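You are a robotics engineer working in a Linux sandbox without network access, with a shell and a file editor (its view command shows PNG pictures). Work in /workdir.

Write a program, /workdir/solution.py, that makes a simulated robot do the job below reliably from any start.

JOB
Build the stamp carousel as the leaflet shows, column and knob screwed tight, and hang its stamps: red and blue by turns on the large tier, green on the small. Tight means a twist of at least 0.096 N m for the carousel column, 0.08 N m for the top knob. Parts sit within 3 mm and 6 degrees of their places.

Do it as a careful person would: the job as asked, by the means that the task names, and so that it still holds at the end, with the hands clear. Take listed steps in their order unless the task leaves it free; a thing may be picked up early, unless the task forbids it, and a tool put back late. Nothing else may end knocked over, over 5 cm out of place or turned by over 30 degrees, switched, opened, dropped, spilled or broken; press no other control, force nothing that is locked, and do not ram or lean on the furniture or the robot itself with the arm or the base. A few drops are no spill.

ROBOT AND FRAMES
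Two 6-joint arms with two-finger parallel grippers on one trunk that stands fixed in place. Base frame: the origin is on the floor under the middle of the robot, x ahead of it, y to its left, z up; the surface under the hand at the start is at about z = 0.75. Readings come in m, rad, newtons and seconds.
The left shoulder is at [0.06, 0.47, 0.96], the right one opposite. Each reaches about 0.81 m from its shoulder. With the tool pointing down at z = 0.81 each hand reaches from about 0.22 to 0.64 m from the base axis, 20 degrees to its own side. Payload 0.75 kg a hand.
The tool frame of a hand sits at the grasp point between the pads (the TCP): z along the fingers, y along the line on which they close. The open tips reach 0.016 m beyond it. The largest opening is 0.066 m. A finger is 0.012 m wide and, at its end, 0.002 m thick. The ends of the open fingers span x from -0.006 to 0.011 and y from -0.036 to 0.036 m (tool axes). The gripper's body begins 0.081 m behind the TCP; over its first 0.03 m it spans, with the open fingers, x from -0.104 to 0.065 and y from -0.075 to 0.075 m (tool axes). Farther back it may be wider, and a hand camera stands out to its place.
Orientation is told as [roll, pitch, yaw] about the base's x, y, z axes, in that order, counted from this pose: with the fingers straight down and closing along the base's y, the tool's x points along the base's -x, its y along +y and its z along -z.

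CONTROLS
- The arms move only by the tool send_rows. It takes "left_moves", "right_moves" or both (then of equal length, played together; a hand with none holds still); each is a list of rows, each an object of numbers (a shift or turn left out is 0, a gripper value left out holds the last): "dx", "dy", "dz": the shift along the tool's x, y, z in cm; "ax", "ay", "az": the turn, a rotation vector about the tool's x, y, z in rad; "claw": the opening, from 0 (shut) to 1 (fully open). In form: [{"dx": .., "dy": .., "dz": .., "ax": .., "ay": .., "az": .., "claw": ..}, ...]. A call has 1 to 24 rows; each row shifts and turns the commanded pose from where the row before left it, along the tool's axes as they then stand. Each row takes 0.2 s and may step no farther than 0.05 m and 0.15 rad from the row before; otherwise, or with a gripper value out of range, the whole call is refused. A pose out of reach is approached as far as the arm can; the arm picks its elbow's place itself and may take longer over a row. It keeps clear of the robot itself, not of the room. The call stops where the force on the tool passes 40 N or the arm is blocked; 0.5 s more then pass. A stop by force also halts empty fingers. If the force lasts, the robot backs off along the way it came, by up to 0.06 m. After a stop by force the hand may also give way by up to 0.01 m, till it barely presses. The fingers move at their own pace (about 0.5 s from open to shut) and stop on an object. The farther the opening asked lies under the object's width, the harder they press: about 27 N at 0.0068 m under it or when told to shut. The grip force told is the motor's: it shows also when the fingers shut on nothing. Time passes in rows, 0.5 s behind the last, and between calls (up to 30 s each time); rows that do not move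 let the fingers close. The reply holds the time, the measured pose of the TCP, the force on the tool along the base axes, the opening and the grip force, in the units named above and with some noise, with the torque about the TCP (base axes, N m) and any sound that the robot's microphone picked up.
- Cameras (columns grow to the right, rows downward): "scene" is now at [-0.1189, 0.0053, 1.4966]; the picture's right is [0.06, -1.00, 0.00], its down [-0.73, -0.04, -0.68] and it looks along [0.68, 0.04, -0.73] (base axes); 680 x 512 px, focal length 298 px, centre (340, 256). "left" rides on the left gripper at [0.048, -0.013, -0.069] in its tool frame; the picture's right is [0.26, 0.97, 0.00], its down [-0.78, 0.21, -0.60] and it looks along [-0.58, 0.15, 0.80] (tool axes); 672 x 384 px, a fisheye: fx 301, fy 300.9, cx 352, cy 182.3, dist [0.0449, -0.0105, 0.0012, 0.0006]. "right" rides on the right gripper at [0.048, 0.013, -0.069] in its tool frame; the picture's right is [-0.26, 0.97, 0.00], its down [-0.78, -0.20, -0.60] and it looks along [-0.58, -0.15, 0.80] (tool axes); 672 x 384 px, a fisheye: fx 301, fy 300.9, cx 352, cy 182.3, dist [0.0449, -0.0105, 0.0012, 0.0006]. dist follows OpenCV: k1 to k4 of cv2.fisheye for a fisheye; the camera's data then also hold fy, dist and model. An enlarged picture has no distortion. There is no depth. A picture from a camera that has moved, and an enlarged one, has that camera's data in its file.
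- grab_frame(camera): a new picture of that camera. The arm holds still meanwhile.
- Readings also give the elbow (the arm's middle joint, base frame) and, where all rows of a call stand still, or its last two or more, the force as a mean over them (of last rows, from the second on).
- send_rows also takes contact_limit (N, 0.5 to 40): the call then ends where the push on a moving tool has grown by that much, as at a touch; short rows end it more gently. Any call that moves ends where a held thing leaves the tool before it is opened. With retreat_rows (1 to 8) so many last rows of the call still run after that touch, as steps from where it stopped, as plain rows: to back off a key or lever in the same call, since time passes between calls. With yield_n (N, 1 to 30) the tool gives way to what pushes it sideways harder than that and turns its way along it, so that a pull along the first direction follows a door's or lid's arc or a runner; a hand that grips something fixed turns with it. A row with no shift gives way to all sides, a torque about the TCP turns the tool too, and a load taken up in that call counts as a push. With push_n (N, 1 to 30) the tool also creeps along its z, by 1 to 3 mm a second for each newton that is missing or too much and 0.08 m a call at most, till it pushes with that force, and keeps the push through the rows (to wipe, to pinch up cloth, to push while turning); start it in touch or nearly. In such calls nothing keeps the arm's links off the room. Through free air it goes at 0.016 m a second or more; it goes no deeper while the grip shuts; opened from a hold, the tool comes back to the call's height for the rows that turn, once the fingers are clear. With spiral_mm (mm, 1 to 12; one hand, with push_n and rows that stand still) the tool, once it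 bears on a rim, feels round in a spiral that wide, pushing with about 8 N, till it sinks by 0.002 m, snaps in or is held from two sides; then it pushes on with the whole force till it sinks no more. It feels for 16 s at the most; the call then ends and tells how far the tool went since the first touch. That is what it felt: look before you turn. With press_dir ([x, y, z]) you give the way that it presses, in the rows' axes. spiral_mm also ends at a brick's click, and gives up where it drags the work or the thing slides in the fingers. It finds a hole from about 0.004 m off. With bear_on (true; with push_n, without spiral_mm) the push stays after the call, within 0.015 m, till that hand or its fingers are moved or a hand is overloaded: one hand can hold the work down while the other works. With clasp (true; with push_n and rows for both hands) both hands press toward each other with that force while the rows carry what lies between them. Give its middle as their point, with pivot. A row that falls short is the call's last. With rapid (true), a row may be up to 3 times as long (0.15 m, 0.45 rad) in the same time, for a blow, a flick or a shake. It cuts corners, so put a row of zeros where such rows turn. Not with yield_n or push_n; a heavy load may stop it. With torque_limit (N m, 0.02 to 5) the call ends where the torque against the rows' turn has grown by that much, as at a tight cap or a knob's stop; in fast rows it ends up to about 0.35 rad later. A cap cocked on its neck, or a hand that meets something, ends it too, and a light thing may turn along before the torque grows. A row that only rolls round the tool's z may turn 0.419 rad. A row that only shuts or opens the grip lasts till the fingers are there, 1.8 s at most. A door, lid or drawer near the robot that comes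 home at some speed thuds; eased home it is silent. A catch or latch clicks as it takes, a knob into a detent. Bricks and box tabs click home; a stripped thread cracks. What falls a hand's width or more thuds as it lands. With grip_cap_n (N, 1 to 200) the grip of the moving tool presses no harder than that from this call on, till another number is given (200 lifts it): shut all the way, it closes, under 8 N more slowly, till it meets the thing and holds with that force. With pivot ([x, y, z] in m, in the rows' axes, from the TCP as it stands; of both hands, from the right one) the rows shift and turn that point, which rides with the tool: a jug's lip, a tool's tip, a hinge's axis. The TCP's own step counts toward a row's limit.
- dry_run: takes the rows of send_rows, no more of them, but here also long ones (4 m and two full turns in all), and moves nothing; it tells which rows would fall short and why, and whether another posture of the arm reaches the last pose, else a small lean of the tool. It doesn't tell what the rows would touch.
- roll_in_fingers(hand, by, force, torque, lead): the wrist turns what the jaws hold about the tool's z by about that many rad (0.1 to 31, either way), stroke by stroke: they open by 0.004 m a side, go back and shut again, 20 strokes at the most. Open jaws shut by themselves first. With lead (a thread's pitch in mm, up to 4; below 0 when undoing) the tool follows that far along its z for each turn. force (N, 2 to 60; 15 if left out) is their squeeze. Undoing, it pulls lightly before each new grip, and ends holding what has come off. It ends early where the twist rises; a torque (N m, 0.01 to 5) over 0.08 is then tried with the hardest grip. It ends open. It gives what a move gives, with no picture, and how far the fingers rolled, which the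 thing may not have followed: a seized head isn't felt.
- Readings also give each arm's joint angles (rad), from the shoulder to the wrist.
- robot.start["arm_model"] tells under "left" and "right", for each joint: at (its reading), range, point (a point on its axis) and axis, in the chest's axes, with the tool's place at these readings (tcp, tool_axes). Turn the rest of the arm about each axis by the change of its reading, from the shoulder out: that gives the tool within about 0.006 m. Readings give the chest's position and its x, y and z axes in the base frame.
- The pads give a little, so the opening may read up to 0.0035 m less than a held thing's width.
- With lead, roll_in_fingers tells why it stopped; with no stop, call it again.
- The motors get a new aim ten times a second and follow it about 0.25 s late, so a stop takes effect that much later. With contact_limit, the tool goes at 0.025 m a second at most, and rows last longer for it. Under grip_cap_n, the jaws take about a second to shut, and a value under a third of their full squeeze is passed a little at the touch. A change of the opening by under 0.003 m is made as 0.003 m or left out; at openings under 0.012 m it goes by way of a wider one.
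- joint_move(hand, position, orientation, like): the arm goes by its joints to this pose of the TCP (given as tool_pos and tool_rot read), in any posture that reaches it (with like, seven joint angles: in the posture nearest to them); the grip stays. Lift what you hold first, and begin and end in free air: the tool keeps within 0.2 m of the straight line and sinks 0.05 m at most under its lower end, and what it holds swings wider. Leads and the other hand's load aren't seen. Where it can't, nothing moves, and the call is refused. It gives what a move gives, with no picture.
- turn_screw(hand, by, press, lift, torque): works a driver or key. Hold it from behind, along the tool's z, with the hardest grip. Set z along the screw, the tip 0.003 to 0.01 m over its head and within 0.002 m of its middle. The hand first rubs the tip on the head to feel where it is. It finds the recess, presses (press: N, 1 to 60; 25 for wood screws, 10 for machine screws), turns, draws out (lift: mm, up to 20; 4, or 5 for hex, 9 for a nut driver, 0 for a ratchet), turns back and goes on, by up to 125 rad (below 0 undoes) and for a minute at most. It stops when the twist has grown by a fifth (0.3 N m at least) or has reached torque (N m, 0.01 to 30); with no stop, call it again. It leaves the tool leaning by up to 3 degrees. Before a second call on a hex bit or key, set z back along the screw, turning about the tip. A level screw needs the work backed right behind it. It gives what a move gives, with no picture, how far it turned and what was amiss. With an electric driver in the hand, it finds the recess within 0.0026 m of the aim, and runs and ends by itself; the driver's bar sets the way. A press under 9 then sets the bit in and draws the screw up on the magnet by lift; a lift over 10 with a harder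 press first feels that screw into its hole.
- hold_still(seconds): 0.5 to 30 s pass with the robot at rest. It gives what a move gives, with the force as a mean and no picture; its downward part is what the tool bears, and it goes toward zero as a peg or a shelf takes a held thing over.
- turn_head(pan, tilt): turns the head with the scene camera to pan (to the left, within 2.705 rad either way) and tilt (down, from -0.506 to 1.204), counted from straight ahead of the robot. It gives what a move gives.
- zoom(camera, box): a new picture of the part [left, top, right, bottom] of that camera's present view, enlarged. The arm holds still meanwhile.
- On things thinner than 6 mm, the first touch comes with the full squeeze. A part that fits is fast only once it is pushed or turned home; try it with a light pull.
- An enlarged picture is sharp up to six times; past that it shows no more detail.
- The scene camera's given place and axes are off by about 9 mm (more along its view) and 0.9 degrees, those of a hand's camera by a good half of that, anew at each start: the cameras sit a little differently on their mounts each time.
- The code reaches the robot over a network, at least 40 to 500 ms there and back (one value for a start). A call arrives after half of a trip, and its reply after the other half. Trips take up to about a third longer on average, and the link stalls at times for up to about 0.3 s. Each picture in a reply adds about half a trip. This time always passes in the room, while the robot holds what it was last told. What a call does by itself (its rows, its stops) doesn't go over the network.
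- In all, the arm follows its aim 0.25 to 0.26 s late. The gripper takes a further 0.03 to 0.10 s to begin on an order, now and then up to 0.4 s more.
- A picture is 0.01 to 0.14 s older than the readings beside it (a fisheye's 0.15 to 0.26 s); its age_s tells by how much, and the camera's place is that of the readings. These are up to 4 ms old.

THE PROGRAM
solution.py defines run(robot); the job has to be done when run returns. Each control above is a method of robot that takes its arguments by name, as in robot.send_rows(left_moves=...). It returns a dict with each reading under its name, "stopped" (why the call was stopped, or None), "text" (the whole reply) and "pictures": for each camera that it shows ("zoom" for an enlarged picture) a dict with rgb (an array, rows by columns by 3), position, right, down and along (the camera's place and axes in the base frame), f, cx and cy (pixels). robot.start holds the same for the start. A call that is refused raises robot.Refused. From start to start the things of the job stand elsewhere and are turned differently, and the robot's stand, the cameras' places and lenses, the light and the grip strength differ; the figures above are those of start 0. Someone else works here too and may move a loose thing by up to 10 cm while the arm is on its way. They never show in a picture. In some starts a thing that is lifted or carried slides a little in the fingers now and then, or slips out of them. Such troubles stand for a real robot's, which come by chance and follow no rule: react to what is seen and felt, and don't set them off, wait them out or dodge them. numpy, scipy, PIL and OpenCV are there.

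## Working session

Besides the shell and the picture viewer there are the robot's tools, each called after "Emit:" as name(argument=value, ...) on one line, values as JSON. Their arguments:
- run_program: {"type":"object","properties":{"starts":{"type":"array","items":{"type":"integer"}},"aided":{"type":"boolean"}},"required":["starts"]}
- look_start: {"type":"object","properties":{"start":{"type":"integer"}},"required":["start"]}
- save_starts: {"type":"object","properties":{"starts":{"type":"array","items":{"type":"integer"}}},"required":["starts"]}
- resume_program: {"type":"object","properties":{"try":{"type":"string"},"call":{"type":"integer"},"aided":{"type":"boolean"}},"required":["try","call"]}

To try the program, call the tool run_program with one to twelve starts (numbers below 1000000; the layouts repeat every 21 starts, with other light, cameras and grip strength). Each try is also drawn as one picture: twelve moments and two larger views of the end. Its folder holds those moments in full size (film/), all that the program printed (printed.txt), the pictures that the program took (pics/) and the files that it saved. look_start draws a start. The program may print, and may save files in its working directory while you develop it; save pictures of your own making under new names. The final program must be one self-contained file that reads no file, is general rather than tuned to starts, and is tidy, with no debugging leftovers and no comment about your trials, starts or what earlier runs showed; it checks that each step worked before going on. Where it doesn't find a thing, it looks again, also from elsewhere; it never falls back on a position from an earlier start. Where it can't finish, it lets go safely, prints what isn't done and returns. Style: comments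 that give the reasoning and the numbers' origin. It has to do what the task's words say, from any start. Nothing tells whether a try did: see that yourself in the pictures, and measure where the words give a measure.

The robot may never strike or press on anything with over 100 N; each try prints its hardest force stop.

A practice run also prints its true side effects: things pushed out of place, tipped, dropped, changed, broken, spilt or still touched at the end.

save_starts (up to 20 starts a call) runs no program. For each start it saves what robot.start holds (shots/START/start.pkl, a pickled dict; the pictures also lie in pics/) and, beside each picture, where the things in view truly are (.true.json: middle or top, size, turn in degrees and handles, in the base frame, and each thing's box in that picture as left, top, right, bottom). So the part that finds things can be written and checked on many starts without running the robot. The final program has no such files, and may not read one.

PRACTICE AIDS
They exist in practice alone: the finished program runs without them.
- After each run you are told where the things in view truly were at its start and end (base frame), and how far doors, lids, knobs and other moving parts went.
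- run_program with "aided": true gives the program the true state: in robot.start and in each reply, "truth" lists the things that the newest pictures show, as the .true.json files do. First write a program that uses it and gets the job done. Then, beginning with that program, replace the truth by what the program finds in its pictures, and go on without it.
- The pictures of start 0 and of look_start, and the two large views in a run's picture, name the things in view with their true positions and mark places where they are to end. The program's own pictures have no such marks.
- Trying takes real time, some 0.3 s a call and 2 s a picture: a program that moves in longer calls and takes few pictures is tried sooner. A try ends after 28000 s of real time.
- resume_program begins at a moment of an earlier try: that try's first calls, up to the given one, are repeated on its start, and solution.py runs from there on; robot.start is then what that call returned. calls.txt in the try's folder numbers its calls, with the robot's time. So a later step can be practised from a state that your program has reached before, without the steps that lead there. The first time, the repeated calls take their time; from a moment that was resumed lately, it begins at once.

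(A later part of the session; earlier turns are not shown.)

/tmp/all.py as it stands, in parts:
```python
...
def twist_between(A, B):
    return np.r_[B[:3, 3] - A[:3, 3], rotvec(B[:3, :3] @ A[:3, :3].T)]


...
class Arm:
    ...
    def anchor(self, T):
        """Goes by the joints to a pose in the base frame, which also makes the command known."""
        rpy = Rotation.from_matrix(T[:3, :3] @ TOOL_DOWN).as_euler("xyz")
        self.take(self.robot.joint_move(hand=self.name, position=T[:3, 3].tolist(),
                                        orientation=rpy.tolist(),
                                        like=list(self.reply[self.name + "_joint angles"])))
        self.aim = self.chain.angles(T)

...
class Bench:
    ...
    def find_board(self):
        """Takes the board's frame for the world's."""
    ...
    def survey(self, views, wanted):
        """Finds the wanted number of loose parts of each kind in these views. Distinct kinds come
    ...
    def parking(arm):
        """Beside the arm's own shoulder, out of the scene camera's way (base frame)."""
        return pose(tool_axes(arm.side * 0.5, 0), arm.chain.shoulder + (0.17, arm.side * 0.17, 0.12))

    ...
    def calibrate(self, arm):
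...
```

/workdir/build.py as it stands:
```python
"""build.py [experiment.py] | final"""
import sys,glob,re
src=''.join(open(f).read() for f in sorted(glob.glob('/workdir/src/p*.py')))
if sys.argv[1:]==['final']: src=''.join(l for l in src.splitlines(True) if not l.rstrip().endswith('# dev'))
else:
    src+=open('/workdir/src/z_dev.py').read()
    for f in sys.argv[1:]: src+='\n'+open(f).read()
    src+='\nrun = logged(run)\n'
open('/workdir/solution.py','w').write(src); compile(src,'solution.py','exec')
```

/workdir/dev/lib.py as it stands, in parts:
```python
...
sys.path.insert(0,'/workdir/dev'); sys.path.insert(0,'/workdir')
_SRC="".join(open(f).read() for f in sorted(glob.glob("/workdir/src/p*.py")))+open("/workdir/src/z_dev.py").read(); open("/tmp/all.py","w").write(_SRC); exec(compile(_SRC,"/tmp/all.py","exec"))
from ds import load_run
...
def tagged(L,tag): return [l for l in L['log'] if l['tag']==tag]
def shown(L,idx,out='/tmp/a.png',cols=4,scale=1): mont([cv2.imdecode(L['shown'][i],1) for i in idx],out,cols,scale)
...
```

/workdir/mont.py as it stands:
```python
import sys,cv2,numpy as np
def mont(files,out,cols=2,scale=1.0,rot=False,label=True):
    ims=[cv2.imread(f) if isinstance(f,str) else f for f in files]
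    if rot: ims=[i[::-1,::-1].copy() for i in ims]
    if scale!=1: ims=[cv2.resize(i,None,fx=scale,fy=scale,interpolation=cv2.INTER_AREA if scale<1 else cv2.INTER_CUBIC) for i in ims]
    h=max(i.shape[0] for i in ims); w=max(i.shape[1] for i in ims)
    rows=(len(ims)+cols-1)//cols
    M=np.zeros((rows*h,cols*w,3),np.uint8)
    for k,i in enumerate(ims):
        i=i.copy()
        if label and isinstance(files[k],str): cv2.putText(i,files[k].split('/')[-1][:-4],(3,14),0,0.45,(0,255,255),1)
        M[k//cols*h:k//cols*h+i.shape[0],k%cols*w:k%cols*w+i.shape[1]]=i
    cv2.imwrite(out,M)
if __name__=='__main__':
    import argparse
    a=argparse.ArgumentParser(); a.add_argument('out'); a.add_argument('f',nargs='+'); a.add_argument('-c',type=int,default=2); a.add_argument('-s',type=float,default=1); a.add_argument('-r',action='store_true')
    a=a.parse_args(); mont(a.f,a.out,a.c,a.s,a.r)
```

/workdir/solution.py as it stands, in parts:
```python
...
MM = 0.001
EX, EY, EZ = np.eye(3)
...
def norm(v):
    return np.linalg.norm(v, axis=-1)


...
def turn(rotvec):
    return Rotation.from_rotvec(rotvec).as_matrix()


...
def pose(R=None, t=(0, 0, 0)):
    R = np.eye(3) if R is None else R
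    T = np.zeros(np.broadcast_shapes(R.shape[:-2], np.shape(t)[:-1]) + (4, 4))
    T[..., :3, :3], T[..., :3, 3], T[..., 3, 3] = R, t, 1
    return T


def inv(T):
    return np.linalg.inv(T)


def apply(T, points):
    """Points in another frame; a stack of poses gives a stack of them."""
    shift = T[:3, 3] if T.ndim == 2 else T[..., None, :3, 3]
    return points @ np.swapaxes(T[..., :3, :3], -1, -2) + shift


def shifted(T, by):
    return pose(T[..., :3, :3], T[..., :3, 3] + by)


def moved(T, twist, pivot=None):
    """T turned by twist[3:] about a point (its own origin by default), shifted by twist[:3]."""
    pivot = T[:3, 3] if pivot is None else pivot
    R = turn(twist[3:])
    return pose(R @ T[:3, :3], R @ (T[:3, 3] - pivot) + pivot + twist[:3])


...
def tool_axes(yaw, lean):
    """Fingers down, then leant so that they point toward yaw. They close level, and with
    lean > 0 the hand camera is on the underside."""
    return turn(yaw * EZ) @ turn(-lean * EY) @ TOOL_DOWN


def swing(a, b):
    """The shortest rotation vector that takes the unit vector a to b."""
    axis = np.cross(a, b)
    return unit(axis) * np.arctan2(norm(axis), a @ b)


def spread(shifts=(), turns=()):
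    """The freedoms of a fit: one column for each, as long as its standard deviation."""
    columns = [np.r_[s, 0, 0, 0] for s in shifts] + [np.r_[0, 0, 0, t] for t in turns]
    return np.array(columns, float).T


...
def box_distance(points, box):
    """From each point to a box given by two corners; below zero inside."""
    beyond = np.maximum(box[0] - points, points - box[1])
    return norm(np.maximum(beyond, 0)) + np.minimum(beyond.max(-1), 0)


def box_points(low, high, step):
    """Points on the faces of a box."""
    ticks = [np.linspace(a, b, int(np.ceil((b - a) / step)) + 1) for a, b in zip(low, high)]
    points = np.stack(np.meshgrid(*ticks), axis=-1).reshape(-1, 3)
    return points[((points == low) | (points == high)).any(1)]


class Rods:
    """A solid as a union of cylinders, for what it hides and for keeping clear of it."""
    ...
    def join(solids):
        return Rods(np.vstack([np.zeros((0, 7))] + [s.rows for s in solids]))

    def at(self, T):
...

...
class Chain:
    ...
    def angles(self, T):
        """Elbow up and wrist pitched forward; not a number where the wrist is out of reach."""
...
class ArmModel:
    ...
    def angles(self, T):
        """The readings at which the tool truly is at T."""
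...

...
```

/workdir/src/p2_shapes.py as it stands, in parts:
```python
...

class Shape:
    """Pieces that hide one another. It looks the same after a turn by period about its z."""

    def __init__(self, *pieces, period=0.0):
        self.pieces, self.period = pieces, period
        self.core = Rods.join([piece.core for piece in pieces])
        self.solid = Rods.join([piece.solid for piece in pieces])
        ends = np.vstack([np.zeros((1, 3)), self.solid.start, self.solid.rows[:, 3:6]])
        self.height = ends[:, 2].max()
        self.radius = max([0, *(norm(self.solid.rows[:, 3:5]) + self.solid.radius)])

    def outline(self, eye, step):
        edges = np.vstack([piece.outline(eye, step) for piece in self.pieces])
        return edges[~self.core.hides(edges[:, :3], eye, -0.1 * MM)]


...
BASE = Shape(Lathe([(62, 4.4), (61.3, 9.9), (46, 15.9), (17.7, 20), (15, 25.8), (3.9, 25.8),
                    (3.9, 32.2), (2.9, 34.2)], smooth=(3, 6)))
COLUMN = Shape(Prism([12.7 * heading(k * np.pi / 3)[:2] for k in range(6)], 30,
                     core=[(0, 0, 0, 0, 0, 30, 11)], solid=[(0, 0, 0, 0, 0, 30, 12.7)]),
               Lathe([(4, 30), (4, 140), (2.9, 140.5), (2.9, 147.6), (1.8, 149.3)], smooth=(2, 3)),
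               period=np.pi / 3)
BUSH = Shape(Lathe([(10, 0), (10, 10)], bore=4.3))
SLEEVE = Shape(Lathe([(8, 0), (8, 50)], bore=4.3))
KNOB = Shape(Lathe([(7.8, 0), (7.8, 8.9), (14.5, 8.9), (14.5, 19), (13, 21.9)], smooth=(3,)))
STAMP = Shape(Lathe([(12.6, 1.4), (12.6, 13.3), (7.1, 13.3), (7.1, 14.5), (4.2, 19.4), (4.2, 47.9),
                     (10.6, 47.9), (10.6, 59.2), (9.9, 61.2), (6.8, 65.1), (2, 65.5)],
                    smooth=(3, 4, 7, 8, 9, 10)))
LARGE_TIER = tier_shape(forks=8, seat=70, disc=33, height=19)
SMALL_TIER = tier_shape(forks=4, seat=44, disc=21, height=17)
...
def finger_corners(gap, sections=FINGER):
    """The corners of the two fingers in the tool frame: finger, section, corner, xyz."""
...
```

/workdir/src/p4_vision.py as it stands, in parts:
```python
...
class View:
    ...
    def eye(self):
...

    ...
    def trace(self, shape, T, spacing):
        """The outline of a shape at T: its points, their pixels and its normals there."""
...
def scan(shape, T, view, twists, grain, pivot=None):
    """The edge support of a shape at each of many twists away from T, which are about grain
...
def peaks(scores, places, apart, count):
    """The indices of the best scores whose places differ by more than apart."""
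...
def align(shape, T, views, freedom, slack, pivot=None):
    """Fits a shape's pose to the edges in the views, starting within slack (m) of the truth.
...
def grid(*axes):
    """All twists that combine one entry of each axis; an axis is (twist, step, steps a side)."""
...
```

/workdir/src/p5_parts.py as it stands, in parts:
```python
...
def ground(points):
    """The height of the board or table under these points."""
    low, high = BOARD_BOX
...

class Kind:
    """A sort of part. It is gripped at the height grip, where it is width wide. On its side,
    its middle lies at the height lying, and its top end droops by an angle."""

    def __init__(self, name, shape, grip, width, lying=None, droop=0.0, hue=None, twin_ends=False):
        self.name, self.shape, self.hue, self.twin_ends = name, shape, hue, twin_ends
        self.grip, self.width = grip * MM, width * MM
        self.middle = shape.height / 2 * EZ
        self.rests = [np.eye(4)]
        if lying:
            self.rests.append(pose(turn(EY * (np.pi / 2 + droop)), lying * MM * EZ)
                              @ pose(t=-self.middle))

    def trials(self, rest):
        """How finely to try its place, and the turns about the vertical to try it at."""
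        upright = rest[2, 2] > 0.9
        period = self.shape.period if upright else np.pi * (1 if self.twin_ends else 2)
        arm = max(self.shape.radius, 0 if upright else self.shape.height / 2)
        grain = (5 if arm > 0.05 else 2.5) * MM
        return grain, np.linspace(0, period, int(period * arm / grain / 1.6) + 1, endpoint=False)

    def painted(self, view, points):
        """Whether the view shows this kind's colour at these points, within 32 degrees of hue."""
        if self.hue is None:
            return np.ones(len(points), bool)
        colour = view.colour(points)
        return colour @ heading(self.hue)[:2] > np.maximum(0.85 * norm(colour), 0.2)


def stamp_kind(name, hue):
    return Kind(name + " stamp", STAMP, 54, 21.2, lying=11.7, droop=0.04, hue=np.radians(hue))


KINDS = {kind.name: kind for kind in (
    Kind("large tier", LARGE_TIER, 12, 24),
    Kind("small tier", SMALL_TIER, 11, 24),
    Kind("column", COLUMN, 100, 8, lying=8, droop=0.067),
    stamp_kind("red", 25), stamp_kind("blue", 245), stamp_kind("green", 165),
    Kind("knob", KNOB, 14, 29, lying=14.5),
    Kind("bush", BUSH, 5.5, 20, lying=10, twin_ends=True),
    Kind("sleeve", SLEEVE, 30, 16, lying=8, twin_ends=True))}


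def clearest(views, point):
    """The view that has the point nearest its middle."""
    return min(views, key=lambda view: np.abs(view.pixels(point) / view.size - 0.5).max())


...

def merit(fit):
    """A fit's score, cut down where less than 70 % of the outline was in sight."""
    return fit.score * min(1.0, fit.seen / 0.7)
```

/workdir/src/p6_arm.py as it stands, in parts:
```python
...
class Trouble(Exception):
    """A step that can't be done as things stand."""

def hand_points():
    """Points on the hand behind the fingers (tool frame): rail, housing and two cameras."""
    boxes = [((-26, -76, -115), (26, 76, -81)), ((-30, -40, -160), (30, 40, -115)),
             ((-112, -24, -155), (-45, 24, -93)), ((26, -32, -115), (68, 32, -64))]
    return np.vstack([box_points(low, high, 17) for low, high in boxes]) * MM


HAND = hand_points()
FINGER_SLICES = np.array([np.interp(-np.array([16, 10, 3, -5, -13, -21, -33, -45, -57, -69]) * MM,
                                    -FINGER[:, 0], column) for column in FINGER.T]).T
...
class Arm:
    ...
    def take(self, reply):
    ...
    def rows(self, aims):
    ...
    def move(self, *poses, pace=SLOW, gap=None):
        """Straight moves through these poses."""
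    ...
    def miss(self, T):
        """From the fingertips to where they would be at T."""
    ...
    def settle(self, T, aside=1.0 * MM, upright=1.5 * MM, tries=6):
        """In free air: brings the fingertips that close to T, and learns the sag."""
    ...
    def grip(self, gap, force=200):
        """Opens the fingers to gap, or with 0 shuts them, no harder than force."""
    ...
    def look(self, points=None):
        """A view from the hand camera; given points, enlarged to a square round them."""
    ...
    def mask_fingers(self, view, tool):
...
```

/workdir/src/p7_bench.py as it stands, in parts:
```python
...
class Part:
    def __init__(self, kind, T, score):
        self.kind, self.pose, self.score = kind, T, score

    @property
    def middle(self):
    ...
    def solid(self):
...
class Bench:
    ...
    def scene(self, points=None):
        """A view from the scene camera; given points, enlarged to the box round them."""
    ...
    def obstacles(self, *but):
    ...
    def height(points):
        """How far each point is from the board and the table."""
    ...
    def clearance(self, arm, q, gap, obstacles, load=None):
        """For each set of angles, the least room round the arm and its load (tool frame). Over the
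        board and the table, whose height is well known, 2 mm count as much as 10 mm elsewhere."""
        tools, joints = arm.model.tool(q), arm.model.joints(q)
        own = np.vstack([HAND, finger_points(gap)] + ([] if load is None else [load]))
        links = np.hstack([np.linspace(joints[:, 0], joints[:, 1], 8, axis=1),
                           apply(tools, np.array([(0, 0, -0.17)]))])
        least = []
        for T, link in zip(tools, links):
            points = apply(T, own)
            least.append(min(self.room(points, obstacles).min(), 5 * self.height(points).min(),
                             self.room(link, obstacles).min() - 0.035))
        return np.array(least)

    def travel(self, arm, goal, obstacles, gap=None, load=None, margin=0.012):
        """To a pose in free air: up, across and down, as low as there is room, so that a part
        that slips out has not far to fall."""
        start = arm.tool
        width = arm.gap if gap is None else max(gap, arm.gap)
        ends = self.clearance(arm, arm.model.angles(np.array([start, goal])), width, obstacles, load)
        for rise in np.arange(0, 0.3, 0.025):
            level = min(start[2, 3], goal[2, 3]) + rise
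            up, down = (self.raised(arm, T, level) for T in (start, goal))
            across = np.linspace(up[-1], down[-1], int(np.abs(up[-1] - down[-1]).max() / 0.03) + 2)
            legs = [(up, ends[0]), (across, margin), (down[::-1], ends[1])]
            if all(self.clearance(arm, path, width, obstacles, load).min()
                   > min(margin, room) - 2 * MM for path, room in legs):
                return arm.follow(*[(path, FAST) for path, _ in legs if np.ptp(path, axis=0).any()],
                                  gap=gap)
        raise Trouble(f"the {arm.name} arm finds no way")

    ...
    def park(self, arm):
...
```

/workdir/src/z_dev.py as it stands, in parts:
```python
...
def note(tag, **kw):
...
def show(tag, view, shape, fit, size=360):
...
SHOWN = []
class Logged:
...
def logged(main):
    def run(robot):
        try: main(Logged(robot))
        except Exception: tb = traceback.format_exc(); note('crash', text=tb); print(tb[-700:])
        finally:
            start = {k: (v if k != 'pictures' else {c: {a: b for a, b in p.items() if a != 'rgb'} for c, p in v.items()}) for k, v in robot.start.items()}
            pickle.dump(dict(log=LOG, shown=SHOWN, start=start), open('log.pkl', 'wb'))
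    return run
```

```bash
cd /workdir; cat > dev/ed.py <<'E'
def sub(f,a,b):
    f='/workdir/src/'+f if '/' not in f else f
    s=open(f).read(); assert s.count(a)==1,(f,s.count(a),a); open(f,'w').write(s.replace(a,b))
def between(f,a,b,new):
    """replace from the start of a up to the start of b (b=None: to the end)"""
    f='/workdir/src/'+f if '/' not in f else f
    s=open(f).read(); assert s.count(a)==1,(f,s.count(a),a); i=s.index(a); j=len(s) if b is None else s.index(b,i+1)
    open(f,'w').write(s[:i]+new+s[j:])
E
python3 - <<'E'
exec(open('/workdir/dev/ed.py').read())
sub('p2_shapes.py','''class Shape:
''','''class Placed:
    """A shape at a pose, as a piece of a larger one."""

    def __init__(self, shape, T):
        self.shape, self.pose = shape, T
        self.core, self.solid = shape.core.at(T), shape.solid.at(T)

    def outline(self, eye, step):
        return carry(self.pose, self.shape.outline(apply(inv(self.pose), eye), step))


class Shape:
''')
open('/workdir/src/p4_vision.py','a').write('''

def locate(shape, T, view, freedom, pivot):
    """Fits a shape that may be anywhere within 2.5 deviations of each freedom."""
    arms = view.trace(shape, T, 6)[0] - pivot
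    spans = np.array([norm(way[:3] + np.cross(way[3:], arms)).max() for way in freedom.T])
    grain = 1.5 * MM
    while np.prod(2 * (2.5 * spans // grain) + 1) > 5000:
        grain *= 1.15
    counts = (2.5 * spans // grain).astype(int)
    twists = grid(*zip(freedom.T, grain / spans, counts))
    support = scan(shape, T, view, twists, grain, pivot)
    starts = twists[peaks(support, twists @ np.linalg.pinv(freedom).T * spans, 2 * grain, 4)]
    return max((align(shape, moved(T, twist, pivot), [view], freedom, 1.3 * grain, pivot + twist[:3])
                for twist in [np.zeros(6), *starts]), key=merit)


def merit(fit):
    """A fit's score, cut down where less than 70 % of the outline was in sight."""
    return fit.score * min(1.0, fit.seen / 0.7)
''')
between('p5_parts.py','''

def merit(fit)''',None,'')
between('p5_parts.py','class Kind:','    def trials','''class Kind:
    """A sort of part. It is gripped at the height grip, where it is width wide, best with the
    tool leaning by lean. On its side, its middle lies at the height lying, and its top end
    droops by an angle."""

    def __init__(self, name, shape, grip, width, lean=0.0, lying=None, droop=0.0, hue=None,
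                 twin_ends=False):
        self.name, self.shape, self.hue, self.twin_ends = name, shape, hue, twin_ends
        self.grip, self.width, self.lean = grip * MM, width * MM, lean
        self.middle = shape.height / 2 * EZ
        self.rests = [np.eye(4)]
        if lying:
            self.rests.append(pose(turn(EY * (np.pi / 2 + droop)), lying * MM * EZ)
                              @ pose(t=-self.middle))

''')
between('p5_parts.py','def stamp_kind','def clearest','''def stamp_kind(name, hue):
    return Kind(name + " stamp", STAMP, 55.5, 21.2, lean=0.6, lying=11.7, droop=0.04,
                hue=np.radians(hue))


KINDS = {kind.name: kind for kind in (
    Kind("large tier", LARGE_TIER, 12, 24),
    Kind("small tier", SMALL_TIER, 11, 24),
    Kind("column", COLUMN, 75, 8, lying=8, droop=0.067),
    stamp_kind("red", 25), stamp_kind("blue", 245), stamp_kind("green", 165),
    Kind("knob", KNOB, 16, 29, lying=14.5),
    Kind("bush", BUSH, 7.5, 20, lying=10, twin_ends=True),
    Kind("sleeve", SLEEVE, 36, 16, lying=8, twin_ends=True))}


''')
between('p6_arm.py','def hand_points','FINGER_SLICES','''# The hand behind the fingers, as boxes in the tool frame: rail, housing and two cameras.
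HAND_BOXES = np.array([((-26, -76, -115), (26, 76, -81)), ((-30, -40, -160), (30, 40, -115)),
                       ((-112, -24, -155), (-45, 24, -93)), ((26, -32, -115), (68, 32, -64))]) * MM
HAND = np.vstack([box_points(low, high, 17 * MM) for low, high in HAND_BOXES])
''')
between('p7_bench.py','''        least = []
''','    def travel','''        # A thin rod would pass between the hand's points, so it is tried against the boxes.
        thin = obstacles.rows[(obstacles.radius < 5 * MM) & (obstacles.length > 0.05)]
        rod = np.linspace(thin[:, :3], thin[:, 3:6] + 10 * MM * EZ, 16).reshape(-1, 3)
        least = []
        for T, link in zip(tools, links):
            points = apply(T, own)
            body = box_distance(apply(inv(T), rod)[:, None], HAND_BOXES.swapaxes(0, 1))
            least.append(min(self.room(points, obstacles).min(), 5 * self.height(points).min(),
                             self.room(link, obstacles).min() - 0.035, body.min(initial=1) - 2 * MM))
        return np.array(least)

''')
sub('p7_bench.py','''        self.kind, self.pose, self.score = kind, T, score
''','''        self.kind, self.pose, self.score = kind, T, score
        self.hold = None                        # while it is held, its pose in the tool frame
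''')
E
cat > src/p8_handling.py <<'E'


# --------------------------------------------------------------------------------------
# Handling. A part is held across its axis; the tool's lean against that axis is chosen so that
# it suits both where the part is and where it is going.
# --------------------------------------------------------------------------------------
PAD = np.array([1.5, 0, 11]) * MM       # between the pads, 5 mm behind the fingertips
SPINS = pose(turn(np.arange(24)[:, None] * EZ * np.pi / 12))
LEANS = np.radians([0, 10, 20, 30, 40, 50, 60, -10, -20, -35, -50])
Plan = namedtuple("Plan", "cost arm hold")


def hold_with(kind, lean):
    """The pose in the tool frame of a part that is gripped with this lean."""
    return pose(tool_axes(0, lean).T, PAD) @ pose(t=-kind.grip * EZ)


def lifted(T, *heights):
    return shifted(T, np.array(heights)[:, None] * EZ)


def nearest_spin(T, goal):
    """The pose with goal's origin and axis that takes the least turning from T."""
    return pose(turn(swing(T[:3, 2], goal[:3, 2])) @ T[:3, :3], goal[:3, 3])


class Hands(Bench):
    def __init__(self, robot):
        super().__init__(robot)
        self.busy = None                        # the arm that is out; the other one is parked

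    def use(self, arm):
        if self.busy not in (None, arm):
            self.park(self.busy)
        self.busy = arm

    # ---- planning

    def strain(self, arm, tools):
        """For runs of tool poses, a cost that grows toward the ends of the arm's reach and with
        the turning of its wrist; infinite where the fingers don't close level."""
        q = arm.model.angles(tools)
        ease = arm.model.ease(q).min(-1)
        cost = 0.1 / (np.abs(ease) + 0.03) + 0.1 * (q[:, 0, 3] ** 2 + 0.5 * q[:, 0, 5] ** 2)
        return np.where((ease > 0.03) & (np.abs(tools[:, 0, 2, 1]) < 0.1), cost, np.inf)

    def best_run(self, arm, tools, gap, obstacles):
        """The cost and the index of the best of some runs of tool poses."""
        strains = self.strain(arm, tools)
        best = np.inf, 0
        for k in np.argsort(strains):
            if strains[k] >= best[0]:
                break
            room = self.clearance(arm, arm.model.angles(tools[k]), gap, obstacles).min()
            if room > 2 * MM:
                best = min(best, (strains[k] + 4 * MM / min(room, 0.015), k))
        return best

    def approach(self, arm, part, hold):
        """The cost of gripping a resting part in this hold, and the tool's poses from the grip
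        up to where the fingertips are over the part."""
        kind, poses = part.kind, part.pose @ SPINS
        if kind.twin_ends:
            poses = np.vstack([poses, poses @ pose(turn(np.pi * EX), 2 * kind.middle)])
        poses = poses[poses[:, 2, 2] > -0.5] if kind.twin_ends else poses
        tools = poses @ inv(hold)
        tips = apply(tools, finger_corners(kind.width)[:, 0].reshape(-1, 3))[..., 2].min(1)
        rise = np.clip(ground(part.middle) + 2 * MM - tips, 0, 4 * MM)
        over = part.solid.corners()[..., 2].max() + 0.014 - tips
        runs = shifted(tools[:, None], np.linspace(rise, over, 3, axis=1)[..., None] * EZ)
        cost, k = self.best_run(arm, runs, kind.width + 0.014, self.obstacles(part))
        return cost, runs[k]

    def plan(self, part, suits):
        """The best arm and hold, given what each would cost at the goal."""
        best = Plan(np.inf, None, None)
        for lean in sorted(LEANS, key=lambda lean: abs(lean - part.kind.lean)):
            hold, cost = hold_with(part.kind, lean), 2 * (lean - part.kind.lean) ** 2
            for arm in self.arms:
                total = cost + self.approach(arm, part, hold)[0] if cost < best.cost else np.inf
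                total += suits(arm, hold) if total < best.cost else np.inf
                if total < best.cost:
                    best = Plan(total, arm, hold)
        return best

    # ---- looking from close by

    def screened(self, view, *but):
        view.screen = Rods.join([part.kind.shape.core.at(part.pose)
                                 for part in self.loose + self.fitted if part not in but])
        return view

    def close_up(self, arm, points=None):
        view = arm.look(points)
        arm.mask_fingers(view, arm.tool)
        return view

    def find_resting(self, part, view):
        """Refits a part that is about where it was."""
        shape, upright = part.kind.shape, part.pose[2, 2] > 0.9
        turns = [0.1 * EZ] if shape.period or not upright else []
        fit = locate(shape, part.pose, self.screened(view, part),
                     spread([4 * MM * EX, 4 * MM * EY, 0.3 * MM * EZ], turns), part.middle)
        show("resting " + part.kind.name, view, shape, fit)  # dev
        note("resting", name=part.kind.name, was=part.pose, now=fit.pose, score=fit.score, seen=fit.seen)  # dev
        if fit.score < 0.55 or fit.seen < 0.3:
            raise Trouble(f"the {part.kind.name} isn't where it was")
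        part.pose = fit.pose

    def find_held(self, arm, part, view):
        """Measures how a part sits in the fingers. They centre it, but it may slide between them
        and swing about the line that joins them."""
        shape, tool = part.kind.shape, arm.tool
        x, y, z = tool[:3, :3].T
        T = tool @ part.hold
        spin = [0.08 * T[:3, 2]] if shape.period else []
        freedom = spread([1.5 * MM * x, 0.5 * MM * y, 1.5 * MM * z],
                         [0.02 * np.cross(y, T[:3, 2]), 0.06 * y] + spin)
        fit = locate(shape, T, self.screened(view, part), freedom, apply(tool, PAD))
        show("held " + part.kind.name, view, shape, fit)  # dev
        note("held", name=part.kind.name, was=part.hold, now=inv(tool) @ fit.pose, score=fit.score, seen=fit.seen)  # dev
        if fit.score < 0.5:
            raise Trouble(f"the {part.kind.name} isn't to be seen in the fingers")
        part.hold, part.pose = inv(tool) @ fit.pose, fit.pose

    # ---- picking and carrying

    def pick(self, part, plan):
        arm, kind = plan.arm, part.kind
        self.use(arm)
        run = self.approach(arm, part, plan.hold)[1]
        self.travel(arm, run[-1], self.obstacles(), gap=kind.width + 0.014)
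        before = part.pose
        self.find_resting(part, self.close_up(arm))
        if part.pose[2, 2] > 0.9:
            run = shifted(run, part.pose[:3, 3] - before[:3, 3])
        else:
            run = part.pose @ inv(before) @ run
        arm.move(run[-1], run[0])
        arm.settle(run[0])
        arm.grip(0)
        part.hold = inv(arm.tool) @ part.pose
        part.hold[1, 3] -= apply(part.hold, kind.grip * EZ)[1]
        note("gripped", name=kind.name, gap=arm.gap, miss=arm.miss(run[0]), hold=part.hold)  # dev
        if not -5 * MM < arm.gap - kind.width < 2 * MM:
            raise Trouble(f"the fingers missed the {kind.name}")
        arm.move(shifted(arm.tool, 0.02 * EZ))

    def carry(self, arm, part, tool):
        load = apply(part.hold, part.kind.shape.solid.corners(6).reshape(-1, 3))
        self.travel(arm, tool, self.obstacles(part), load=load)
        part.pose = arm.tool @ part.hold

    def let_go(self, arm, part, rise):
        """Opens the fingers a little and draws them up."""
        arm.grip(part.kind.width + 0.009)
        part.pose, part.hold = arm.tool @ part.hold, None
        arm.move(shifted(arm.tool, rise * EZ))
E
cat > src/p9_job.py <<'E'


# --------------------------------------------------------------------------------------
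# The carousel. Heights are over the board, from the parts' own sizes.
# --------------------------------------------------------------------------------------
BOSS, STUD_TIP = 25.8 * MM, 34.2 * MM
SHOULDER, ROD_TIP = BOSS + 140 * MM, BOSS + COLUMN.height


class Builder(Hands):
    def __init__(self, robot):
        super().__init__(robot)
        self.stand = np.eye(4)                  # the pose of the carousel's base

    def on_axis(self, *heights):
        return lifted(self.stand, *heights)

    def sight_stack(self, view, held=None):
        """Refits where the base stands, with all that is on it. Measured in the same picture as
        a held part, the camera's own error drops out."""
        local = inv(self.stand)
        stack = Shape(BASE, *[Placed(part.kind.shape, local @ part.pose) for part in self.fitted])
        fit = align(stack, self.stand, [self.screened(view, *self.fitted)],
                    spread([1.5 * MM * EX, 1.5 * MM * EY, 0.5 * MM * EZ]), 3 * MM)
        show("stack", view, stack, fit)  # dev
        note("stack", now=fit.pose, score=fit.score, seen=fit.seen)  # dev
        if fit.score > 0.5:
            for part in self.fitted:
                part.pose = fit.pose @ local @ part.pose
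            self.stand = fit.pose

    def over_pin(self, arm, part, tip):
        """Brings a held part 8 mm over the tip of the stud or the rod and lines it up."""
        hover = self.on_axis(tip + 8 * MM)
        runs = self.on_axis(tip + 8 * MM, tip - 8 * MM) @ SPINS[:, None] @ inv(part.hold)
        self.carry(arm, part, runs[self.best_run(arm, runs, arm.gap, self.obstacles(part))[1], 0])
        corners = np.vstack([part.solid.corners().reshape(-1, 3), self.on_axis(tip - 0.03)[:, :3, 3]])
        view = self.close_up(arm, corners)
        self.find_held(arm, part, view)
        view = self.close_up(arm)
        self.find_held(arm, part, view)
        self.sight_stack(view)
        return nearest_spin(part.pose, self.stand) @ inv(part.hold)
E
cat >> src/z_dev.py <<'E'
def checkpoint(b, label):
    parts = lambda ps: [(p.kind.name, p.pose, p.score, p.hold) for p in ps]
    note('state', label=label, state=dict(base=b.base, stand=b.stand, loose=parts(b.loose), fitted=parts(b.fitted), busy=b.busy and b.busy.name,
         arms=[dict(aim=a.aim, bias=a.bias, errors=a.model.errors, sightings=a.model.sightings, tips=a.model.tips_seen, reply={k: v for k, v in a.reply.items() if k != 'pictures'}) for a in b.arms]))
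def restore(robot, blob, cls):
    import base64, zlib
    d = pickle.loads(zlib.decompress(base64.b64decode(blob))) if isinstance(blob, str) else blob
    start, s = d['start'], d['state']
    for c, p in start['pictures'].items(): p['rgb'] = np.zeros((512, 680, 3) if c == 'scene' else (384, 672, 3), np.uint8)
    robot.start = start
    b = cls(robot); b.base, b.stand = s['base'], s['stand']
    def parts(ps):
        out = []
        for n, T, sc, h in ps: out.append(Part(KINDS[n], T, sc)); out[-1].hold = h
        return out
    b.loose, b.fitted = parts(s['loose']), parts(s['fitted'])
    for a, x in zip(b.arms, s['arms']):
        a.aim, a.bias, a.model.errors, a.model.sightings, a.model.tips_seen, a.model.base = x['aim'], x['bias'], x['errors'], x['sightings'], x['tips'], b.base
        a.take(x['reply'])
        if a.name == s['busy']: b.busy = a
    return b
def peek(b, z0=0.0, z1=0.2, r=0.05):
    v = b.scene(box_points((-r, -r, z0), (r, r, z1), 1)); im = v.rgb[:, :, ::-1].copy()
    cv2.putText(im, f"{COUNT['show']} c{COUNT['call']}", (3, 14), 0, 0.45, (0, 255, 255))
    SHOWN.append(cv2.imencode('.jpg', cv2.resize(im, (478, 360), interpolation=cv2.INTER_AREA)[:, 59:419], [1, 85])[1]); note('fit', what='peek', score=0, seen=0, n=COUNT['show']); COUNT['show'] += 1
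E
python3 - <<'E'
exec(open('/workdir/dev/ed.py').read())
sub('z_dev.py',"        try: main(Logged(robot))","        proxy = Logged(robot)\n        try: main(proxy)")
sub('z_dev.py',"for k, v in robot.start.items()}\n            pickle","for k, v in proxy.start.items()}\n            pickle")
open('/workdir/build.py','w').write('''"""build.py [experiment.py] [run:label] | final"""
import sys,glob,re,pickle,base64,zlib
src=''.join(open(f).read() for f in sorted(glob.glob('/workdir/src/p*.py')))
if sys.argv[1:]==['final']: src=''.join(l for l in src.splitlines(True) if not l.rstrip().endswith('# dev'))
else:
    src+=open('/workdir/src/z_dev.py').read()+'\\nSTATE = None\\n'
    for f in sys.argv[1:]:
        if ':' in f:
            d,label=f.split(':'); L=pickle.load(open(f'/workdir/runs/{d}/log.pkl','rb'))
            s=[l for l in L['log'] if l['tag']=='state' and l['label']==label][-1]; print('resume',d,'call',s['call'])
            src+='\\nSTATE = %r\\n'%base64.b64encode(zlib.compress(pickle.dumps(dict(start=L['start'],state=s['state'])))).decode()
        else: src+='\\n'+open(f).read()
    src+='\\nrun = logged(run)\\n'
open('/workdir/solution.py','w').write(src); compile(src,'solution.py','exec')
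''')
E
head -5 runs/009_start2/calls.txt; tail -2 runs/009_start2/calls.txt; python3 - <<'E'
exec(open('/workdir/dev/lib.py').read())
L=load('009_start2'); print(tagged(L,'call')[-1]['call'], [c['name'] for c in tagged(L,'call')[:5]])
E
```

```text
1 2.9 s joint_move
2 5.0 s joint_move
3 5.1 s grab_frame
4 6.6 s zoom
5 6.7 s zoom
101 229.7 s send_rows
102 231.7 s send_rows
102 ['joint_move', 'joint_move', 'grab_frame', 'zoom', 'zoom']
```

```bash
cd /workdir; cat > dev/common.py <<'E'
ALL={'large tier':1,'small tier':1,'column':1,'red stamp':4,'blue stamp':4,'green stamp':4,'knob':1,'bush':2,'sleeve':1}
def begin(robot, arms=(1,0)):
    if STATE: return restore(robot,STATE,Builder)
    b=Builder(robot)
    for arm in b.arms[::-1]: arm.anchor(b.parking(arm))
    b.loose=b.survey(b.find_board(),ALL)
    for k in arms: b.calibrate(b.arms[k])
    checkpoint(b,'calibrated')
    return b
def named(b,n): return [p for p in b.loose if p.kind.name==n][0]
def where(arm,part,tag):
    P=arm.tool@part.hold; r=arm.reply
    note('where',what=tag,p=P[:3,3]*1000,axis=P[:3,2],f=r[arm.name+'_force'],tq=r[arm.name+'_ft_torque'],gap=arm.gap,q=arm.q,text=r['text'],stopped=r['stopped'])
E
cat > dev/x6.py <<'E'
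def run(robot):
    b=begin(robot); col=named(b,'column'); arm=b.arms[0]
    b.pick(col,Plan(0,arm,hold_with(col.kind,0)))
    b.find_held(arm,col,b.close_up(arm))
    T=b.over_pin(arm,col,STUD_TIP)
    at=lambda z: shifted(T,(z*MM)*EZ)
    arm.move(at(37)); arm.settle(at(37)); where(arm,col,'hover'); peek(b,0,0.1,0.03)
    checkpoint(b,'hover')
    for z in (33,30,27):
        arm.move(at(z)); where(arm,col,f'to {z}')
    peek(b,0,0.1,0.03); b.find_held(arm,col,b.close_up(arm))
    checkpoint(b,'on stud')
    for k in range(5):
        arm.take(robot.roll_in_fingers(hand='left',by=12.0,lead=1.25,torque=0.14,force=20)); where(arm,col,'roll')
        peek(b,0,0.1,0.03); arm.look()
        if 'twist' in arm.reply['text'] and k>3: break
    checkpoint(b,'rolled')
E
python3 build.py dev/common.py dev/x6.py
```

```text
(no output)
```

Emit:
run_program(starts=[0,1])

```text
start 0: the program ran to its end; ended at 153 s after 61 calls; force stops 0; side effects: rack column is still touched; picture: runs/010_start0/film.png
truly, at the start (base frame, m): brass bush middle [0.319, 0.189, 0.767], turned -80.0 degrees; brass bush middle [0.39, 0.265, 0.767], turned -90.0 degrees; spacer sleeve middle [0.54, 0.4, 0.787], turned -90.0 degrees; large tier middle [0.401, 0.4, 0.771], turned -68.0 degrees; small tier middle [0.511, 0.288, 0.77], turned -45.0 degrees; red round stamp middle [0.409, -0.05, 0.795], turned -90.0 degrees; blue round stamp middle [0.361, 0.005, 0.795], turned 112.0 degrees; red round stamp middle [0.455, -0.097, 0.795], turned 135.0 degrees; blue round stamp middle [0.395, -0.181, 0.795], turned -170.0 degrees; red round stamp middle [0.351, -0.253, 0.783], turned 72.0 degrees; blue round stamp middle [0.511, -0.067, 0.795], turned -143.0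 degrees; red round stamp middle [0.343, -0.05, 0.795], turned -90.0 degrees; blue round stamp middle [0.406, -0.124, 0.795], turned -93.0 degrees; green round stamp middle [0.475, 0.008, 0.795], turned -90.0 degrees; green round stamp middle [0.343, -0.108, 0.795], turned -90.0 degrees; green round stamp middle [0.501, -0.255, 0.762], turned 5.0 degrees
truly, at the end (base frame, m): brass bush middle [0.319, 0.189, 0.767], turned -80.0 degrees; brass bush middle [0.39, 0.265, 0.767], turned -90.0 degrees; spacer sleeve middle [0.54, 0.4, 0.787], turned -90.0 degrees; large tier middle [0.401, 0.4, 0.771], turned -68.0 degrees; small tier middle [0.511, 0.288, 0.77], turned -45.0 degrees; red round stamp middle [0.409, -0.05, 0.795], turned -90.0 degrees; blue round stamp middle [0.361, 0.005, 0.795], turned 112.0 degrees; red round stamp middle [0.455, -0.097, 0.795], turned 135.0 degrees; blue round stamp middle [0.395, -0.181, 0.795], turned -170.0 degrees; red round stamp middle [0.351, -0.253, 0.783], turned 72.0 degrees; blue round stamp middle [0.511, -0.067, 0.795], turned -143.0 degrees; red round stamp middle [0.343, -0.05, 0.795], turned -90.0 degrees; blue round stamp middle [0.406, -0.124, 0.795], turned -93.0 degrees; green round stamp middle [0.475, 0.008, 0.795], turned -90.0 degrees; green round stamp middle [0.343, -0.108, 0.795], turned -90.0 degrees; green round stamp middle [0.501, -0.255, 0.762], turned 5.0 degrees
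Traceback (most recent call last):
  File "solution.py", line 1466, in run
    try: main(proxy)
         ~~~~^^^^^^^
  File "solution.py", line 1518, in run
    T=b.over_pin(arm,col,STUD_TIP)
  File "solution.py", line 1432, in over_pin
    self.find_held(arm, part, view)
    ~~~~~~~~~~~~~~^^^^^^^^^^^^^^^^^
  File "solution.py", line 1358, in find_held
    raise Trouble(f"the {part.kind.name} isn't to be seen in the fingers")
<run_path>.Trouble: the column isn't to be seen in the fingers

start 1: the program ran to its end; ended at 408 s after 88 calls; force stops 0; side effects: rack column is still touched; picture: runs/010_start1/film.png
truly, at the start (base frame, m): brass bush middle [0.337, 0.168, 0.767], turned -90.0 degrees; brass bush middle [0.39, 0.165, 0.767], turned -90.0 degrees; spacer sleeve middle [0.547, 0.418, 0.775], turned 84.0 degrees; large tier middle [0.401, 0.3, 0.771], turned -68.0 degrees; small tier middle [0.511, 0.188, 0.77], turned -45.0 degrees; red round stamp middle [0.409, -0.15, 0.795], turned -90.0 degrees; blue round stamp middle [0.351, -0.076, 0.795], turned -81.0 degrees; red round stamp middle [0.521, -0.197, 0.795], turned 49.0 degrees; blue round stamp middle [0.402, -0.308, 0.783], turned -98.0 degrees; red round stamp middle [0.333, -0.317, 0.783], turned -62.0 degrees; blue round stamp middle [0.452, -0.176, 0.795], turned 162.0 degrees; red round stamp middle [0.361, -0.149, 0.795], turned 147.0 degrees; blue round stamp middle [0.409, -0.208, 0.795], turned -90.0 degrees; green round stamp middle [0.492, -0.129, 0.795], turned -105.0 degrees; green round stamp middle [0.343, -0.208, 0.795], turned -90.0 degrees; green round stamp middle [0.502, -0.313, 0.783], turned -136.0 degrees
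truly, at the end (base frame, m): brass bush middle [0.337, 0.168, 0.767], turned -90.0 degrees; brass bush middle [0.39, 0.165, 0.767], turned -90.0 degrees; large tier middle [0.401, 0.3, 0.771], turned -68.0 degrees; small tier middle [0.511, 0.188, 0.77], turned -45.0 degrees; red round stamp middle [0.409, -0.15, 0.795], turned -90.0 degrees; blue round stamp middle [0.351, -0.076, 0.795], turned -81.0 degrees; red round stamp middle [0.521, -0.197, 0.795], turned 49.0 degrees; blue round stamp middle [0.402, -0.308, 0.783], turned -98.0 degrees; red round stamp middle [0.333, -0.317, 0.783], turned -62.0 degrees; blue round stamp middle [0.452, -0.176, 0.795], turned 162.0 degrees; red round stamp middle [0.361, -0.149, 0.795], turned 147.0 degrees; blue round stamp middle [0.409, -0.208, 0.795], turned -90.0 degrees; green round stamp middle [0.492, -0.129, 0.795], turned -105.0 degrees; green round stamp middle [0.343, -0.208, 0.795], turned -90.0 degrees; green round stamp middle [0.502, -0.313, 0.783], turned -136.0 degrees; green round stamp middle [0.396, -0.086, 0.795], turned 35.0 degrees
```

```bash
cd /workdir; cat > dev/r.py <<'E'
"""r.py RUN [first last]: summary of a run's log + montage of shown fits in /tmp/a.png"""
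exec(open('/workdir/dev/lib.py').read())
L=load(sys.argv[1]); c0=int(sys.argv[2]) if len(sys.argv)>2 else 0; c1=int(sys.argv[3]) if len(sys.argv)>3 else 10**6
np.set_printoptions(precision=1,suppress=True,linewidth=220)
idx=[]
for l in L['log']:
    if not c0<=l['call']<=c1: continue
    t=l['tag']; h=f"c{l['call']} t{l['t']:.0f}"
    if t=='fit' and l['what'] not in('board','fingers'): idx.append(l['n'])
    if t in('resting','held'):
        k=KINDS[l['name']]; g=k.grip*EZ
        print(h,t,l['name'],f"{l['score']:.2f} {l['seen']:.2f}",'grip',apply(l['now'],g)*1e3,'d',(apply(l['now'],g)-apply(l['was'],g))*1e3,'rot',np.degrees(twist_between(l['was'],l['now'])[3:]))
    elif t=='stack': print(h,t,f"{l['score']:.2f} {l['seen']:.2f}",l['now'][:3,3]*1e3)
    elif t=='gripped': print(h,t,l['name'],f"gap {l['gap']*1e3:.1f}",'miss',l['miss']*1e3)
    elif t=='where': print(h,l['what'],l['p'],'tilt',np.degrees(l['axis'][:2]),'f',np.array(l['f']),'tq',l['tq'],f"gap {l['gap']*1e3:.1f}",l['stopped'] or '',' | '.join(x for x in l['text'].split('\n') if not x.startswith(('t:','left_','right_','chest','head pan','left joints','right joints'))))
    elif t=='state': print(h,'STATE',l['label'])
    elif t=='crash': print(h,l['text'][-300:])
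    elif t=='say': print(h,l['text'])
idx=idx[-24:]
if idx: shown(L,idx,cols=min(4,len(idx)) if len(idx)<=12 else 6,scale=1 if len(idx)<=12 else 0.75)
E
python3 dev/r.py 010_start0; python3 dev/r.py 010_start1
```

```text
c46 t121 STATE calibrated
c48 t125 resting column 0.76 1.00 grip [111.2 312.5  75. ] d [-2.2 -2.   0. ] rot [ 0.   0.  -1.4]
c56 t143 gripped column gap 7.0 miss [ 0.4  0.1 -0.7]
c58 t145 held column 0.54 0.57 grip [ 2.  -0.2 16.1] d [ 0.9 -0.2  4.4] rot [ 0.4  2.8 -5. ]
c61 t152 held column 0.45 0.63 grip [ 3.6 -0.4 18.1] d [ 1.6 -0.3  2. ] rot [ 0.3 -1.4  3.6]
c61 t152  File "solution.py", line 1432, in over_pin
    self.find_held(arm, part, view)
    ~~~~~~~~~~~~~~^^^^^^^^^^^^^^^^^
  File "solution.py", line 1358, in find_held
    raise Trouble(f"the {part.kind.name} isn't to be seen in the fingers")
<run_path>.Trouble: the column isn't to be seen in the fingers

c51 t127 STATE calibrated
c53 t131 resting column 0.79 1.00 grip [110.9 312.8  74.9] d [ 0.5  0.4 -0.1] rot [ 0.   0.  -0.8]
c60 t147 gripped column gap 7.2 miss [-0.2  0.3 -0.3]
c62 t149 held column 0.82 0.59 grip [ 0.5  0.7 12.5] d [-1.2  0.7  1.2] rot [ 0.6 -0.3 -0.7]
c65 t156 held column 0.73 0.59 grip [2.3 0.5 7.3] d [ 1.8 -0.2 -5.3] rot [-0.1 -0.5  0.6]
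c66 t156 held column 0.71 0.58 grip [-0.3  0.6  9. ] d [-2.6  0.1  1.7] rot [-0.4  2.  -2.8]
c66 t156 stack 0.79 0.49 [ 0.5 -0.4  0.2]
c67 t159 hover [-0.6 -0.2 35.7] tilt [ 0.2 -0.1] f [ 0.2 -0.2 -1.5] tq [0.0, 0.02, 0.03] gap 7.2  
c68 t159 STATE hover
c69 t160 to 33 [ 0.7 -1.5 35.5] tilt [0.1 0.1] f [ 0.  -0.2  0.7] tq [0.11, 0.05, 0.03] gap 7.2  
c70 t162 to 30 [ 2.  -1.1 33.3] tilt [0.  0.2] f [-0.4 -0.8 -1.3] tq [-0.05, 0.05, 0.0] gap 7.2  
c71 t163 to 27 [ 3.6 -2.2 32.6] tilt [-0.5  0.3] f [ 0.9 -0.4  5.2] tq [0.07, 0.04, 0.01] gap 7.2  
c73 t163 held column 0.69 0.60 grip [-1.   1.1  9.6] d [-0.7  0.5  0.7] rot [0.8 3.5 1. ]
c73 t163 STATE on stud
c74 t225 roll [ 5.5 -2.6 41.4] tilt [-5.5  1.5] f [-0.7 -0.6  0.2] tq [0.07, 0.06, -0.01] gap 54.5  fingers rolled: 11.886 | strokes: 6
c77 t289 roll [ 7.3 -1.4 27.4] tilt [-5.9  0.4] f [ 1.6 -1.1 -0.4] tq [0.04, 0.05, 0.0] gap 34.3  fingers rolled: 9.303 | strokes: 7
c80 t334 roll [ 6.7 -1.5 15.3] tilt [-6.1 -1. ] f [-2.9  4.3  0.5] tq [-0.04, -0.06, -0.02] gap 34.6 it turns too hard, or the strokes slip, at about 0.09 N m fingers rolled: 5.568 | strokes: 4 | stopped: it turns too hard, or the strokes slip, at about 0.09 N m
c83 t382 roll [-8.8  6.4 12. ] tilt [ 0.1 -4.8] f [ 1.  -0.4  1. ] tq [-0.02, 0.03, 0.0] gap 52.8 it turns too hard, or the strokes slip, at about 0.10 N m fingers rolled: 4.52 | strokes: 4 | stopped: it turns too hard, or the strokes slip, at about 0.10 N m
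c86 t408 roll [-7.3  6.6 11.4] tilt [-1.1 -4.4] f [ 1.1 -1.4  1.1] tq [0.05, 0.02, -0.01] gap 14.4 it turns too hard, or the strokes slip, at about 0.11 N m fingers rolled: 2.059 | strokes: 4 | stopped: it turns too hard, or the strokes slip, at about 0.11 N m
c88 t408 STATE rolled
```

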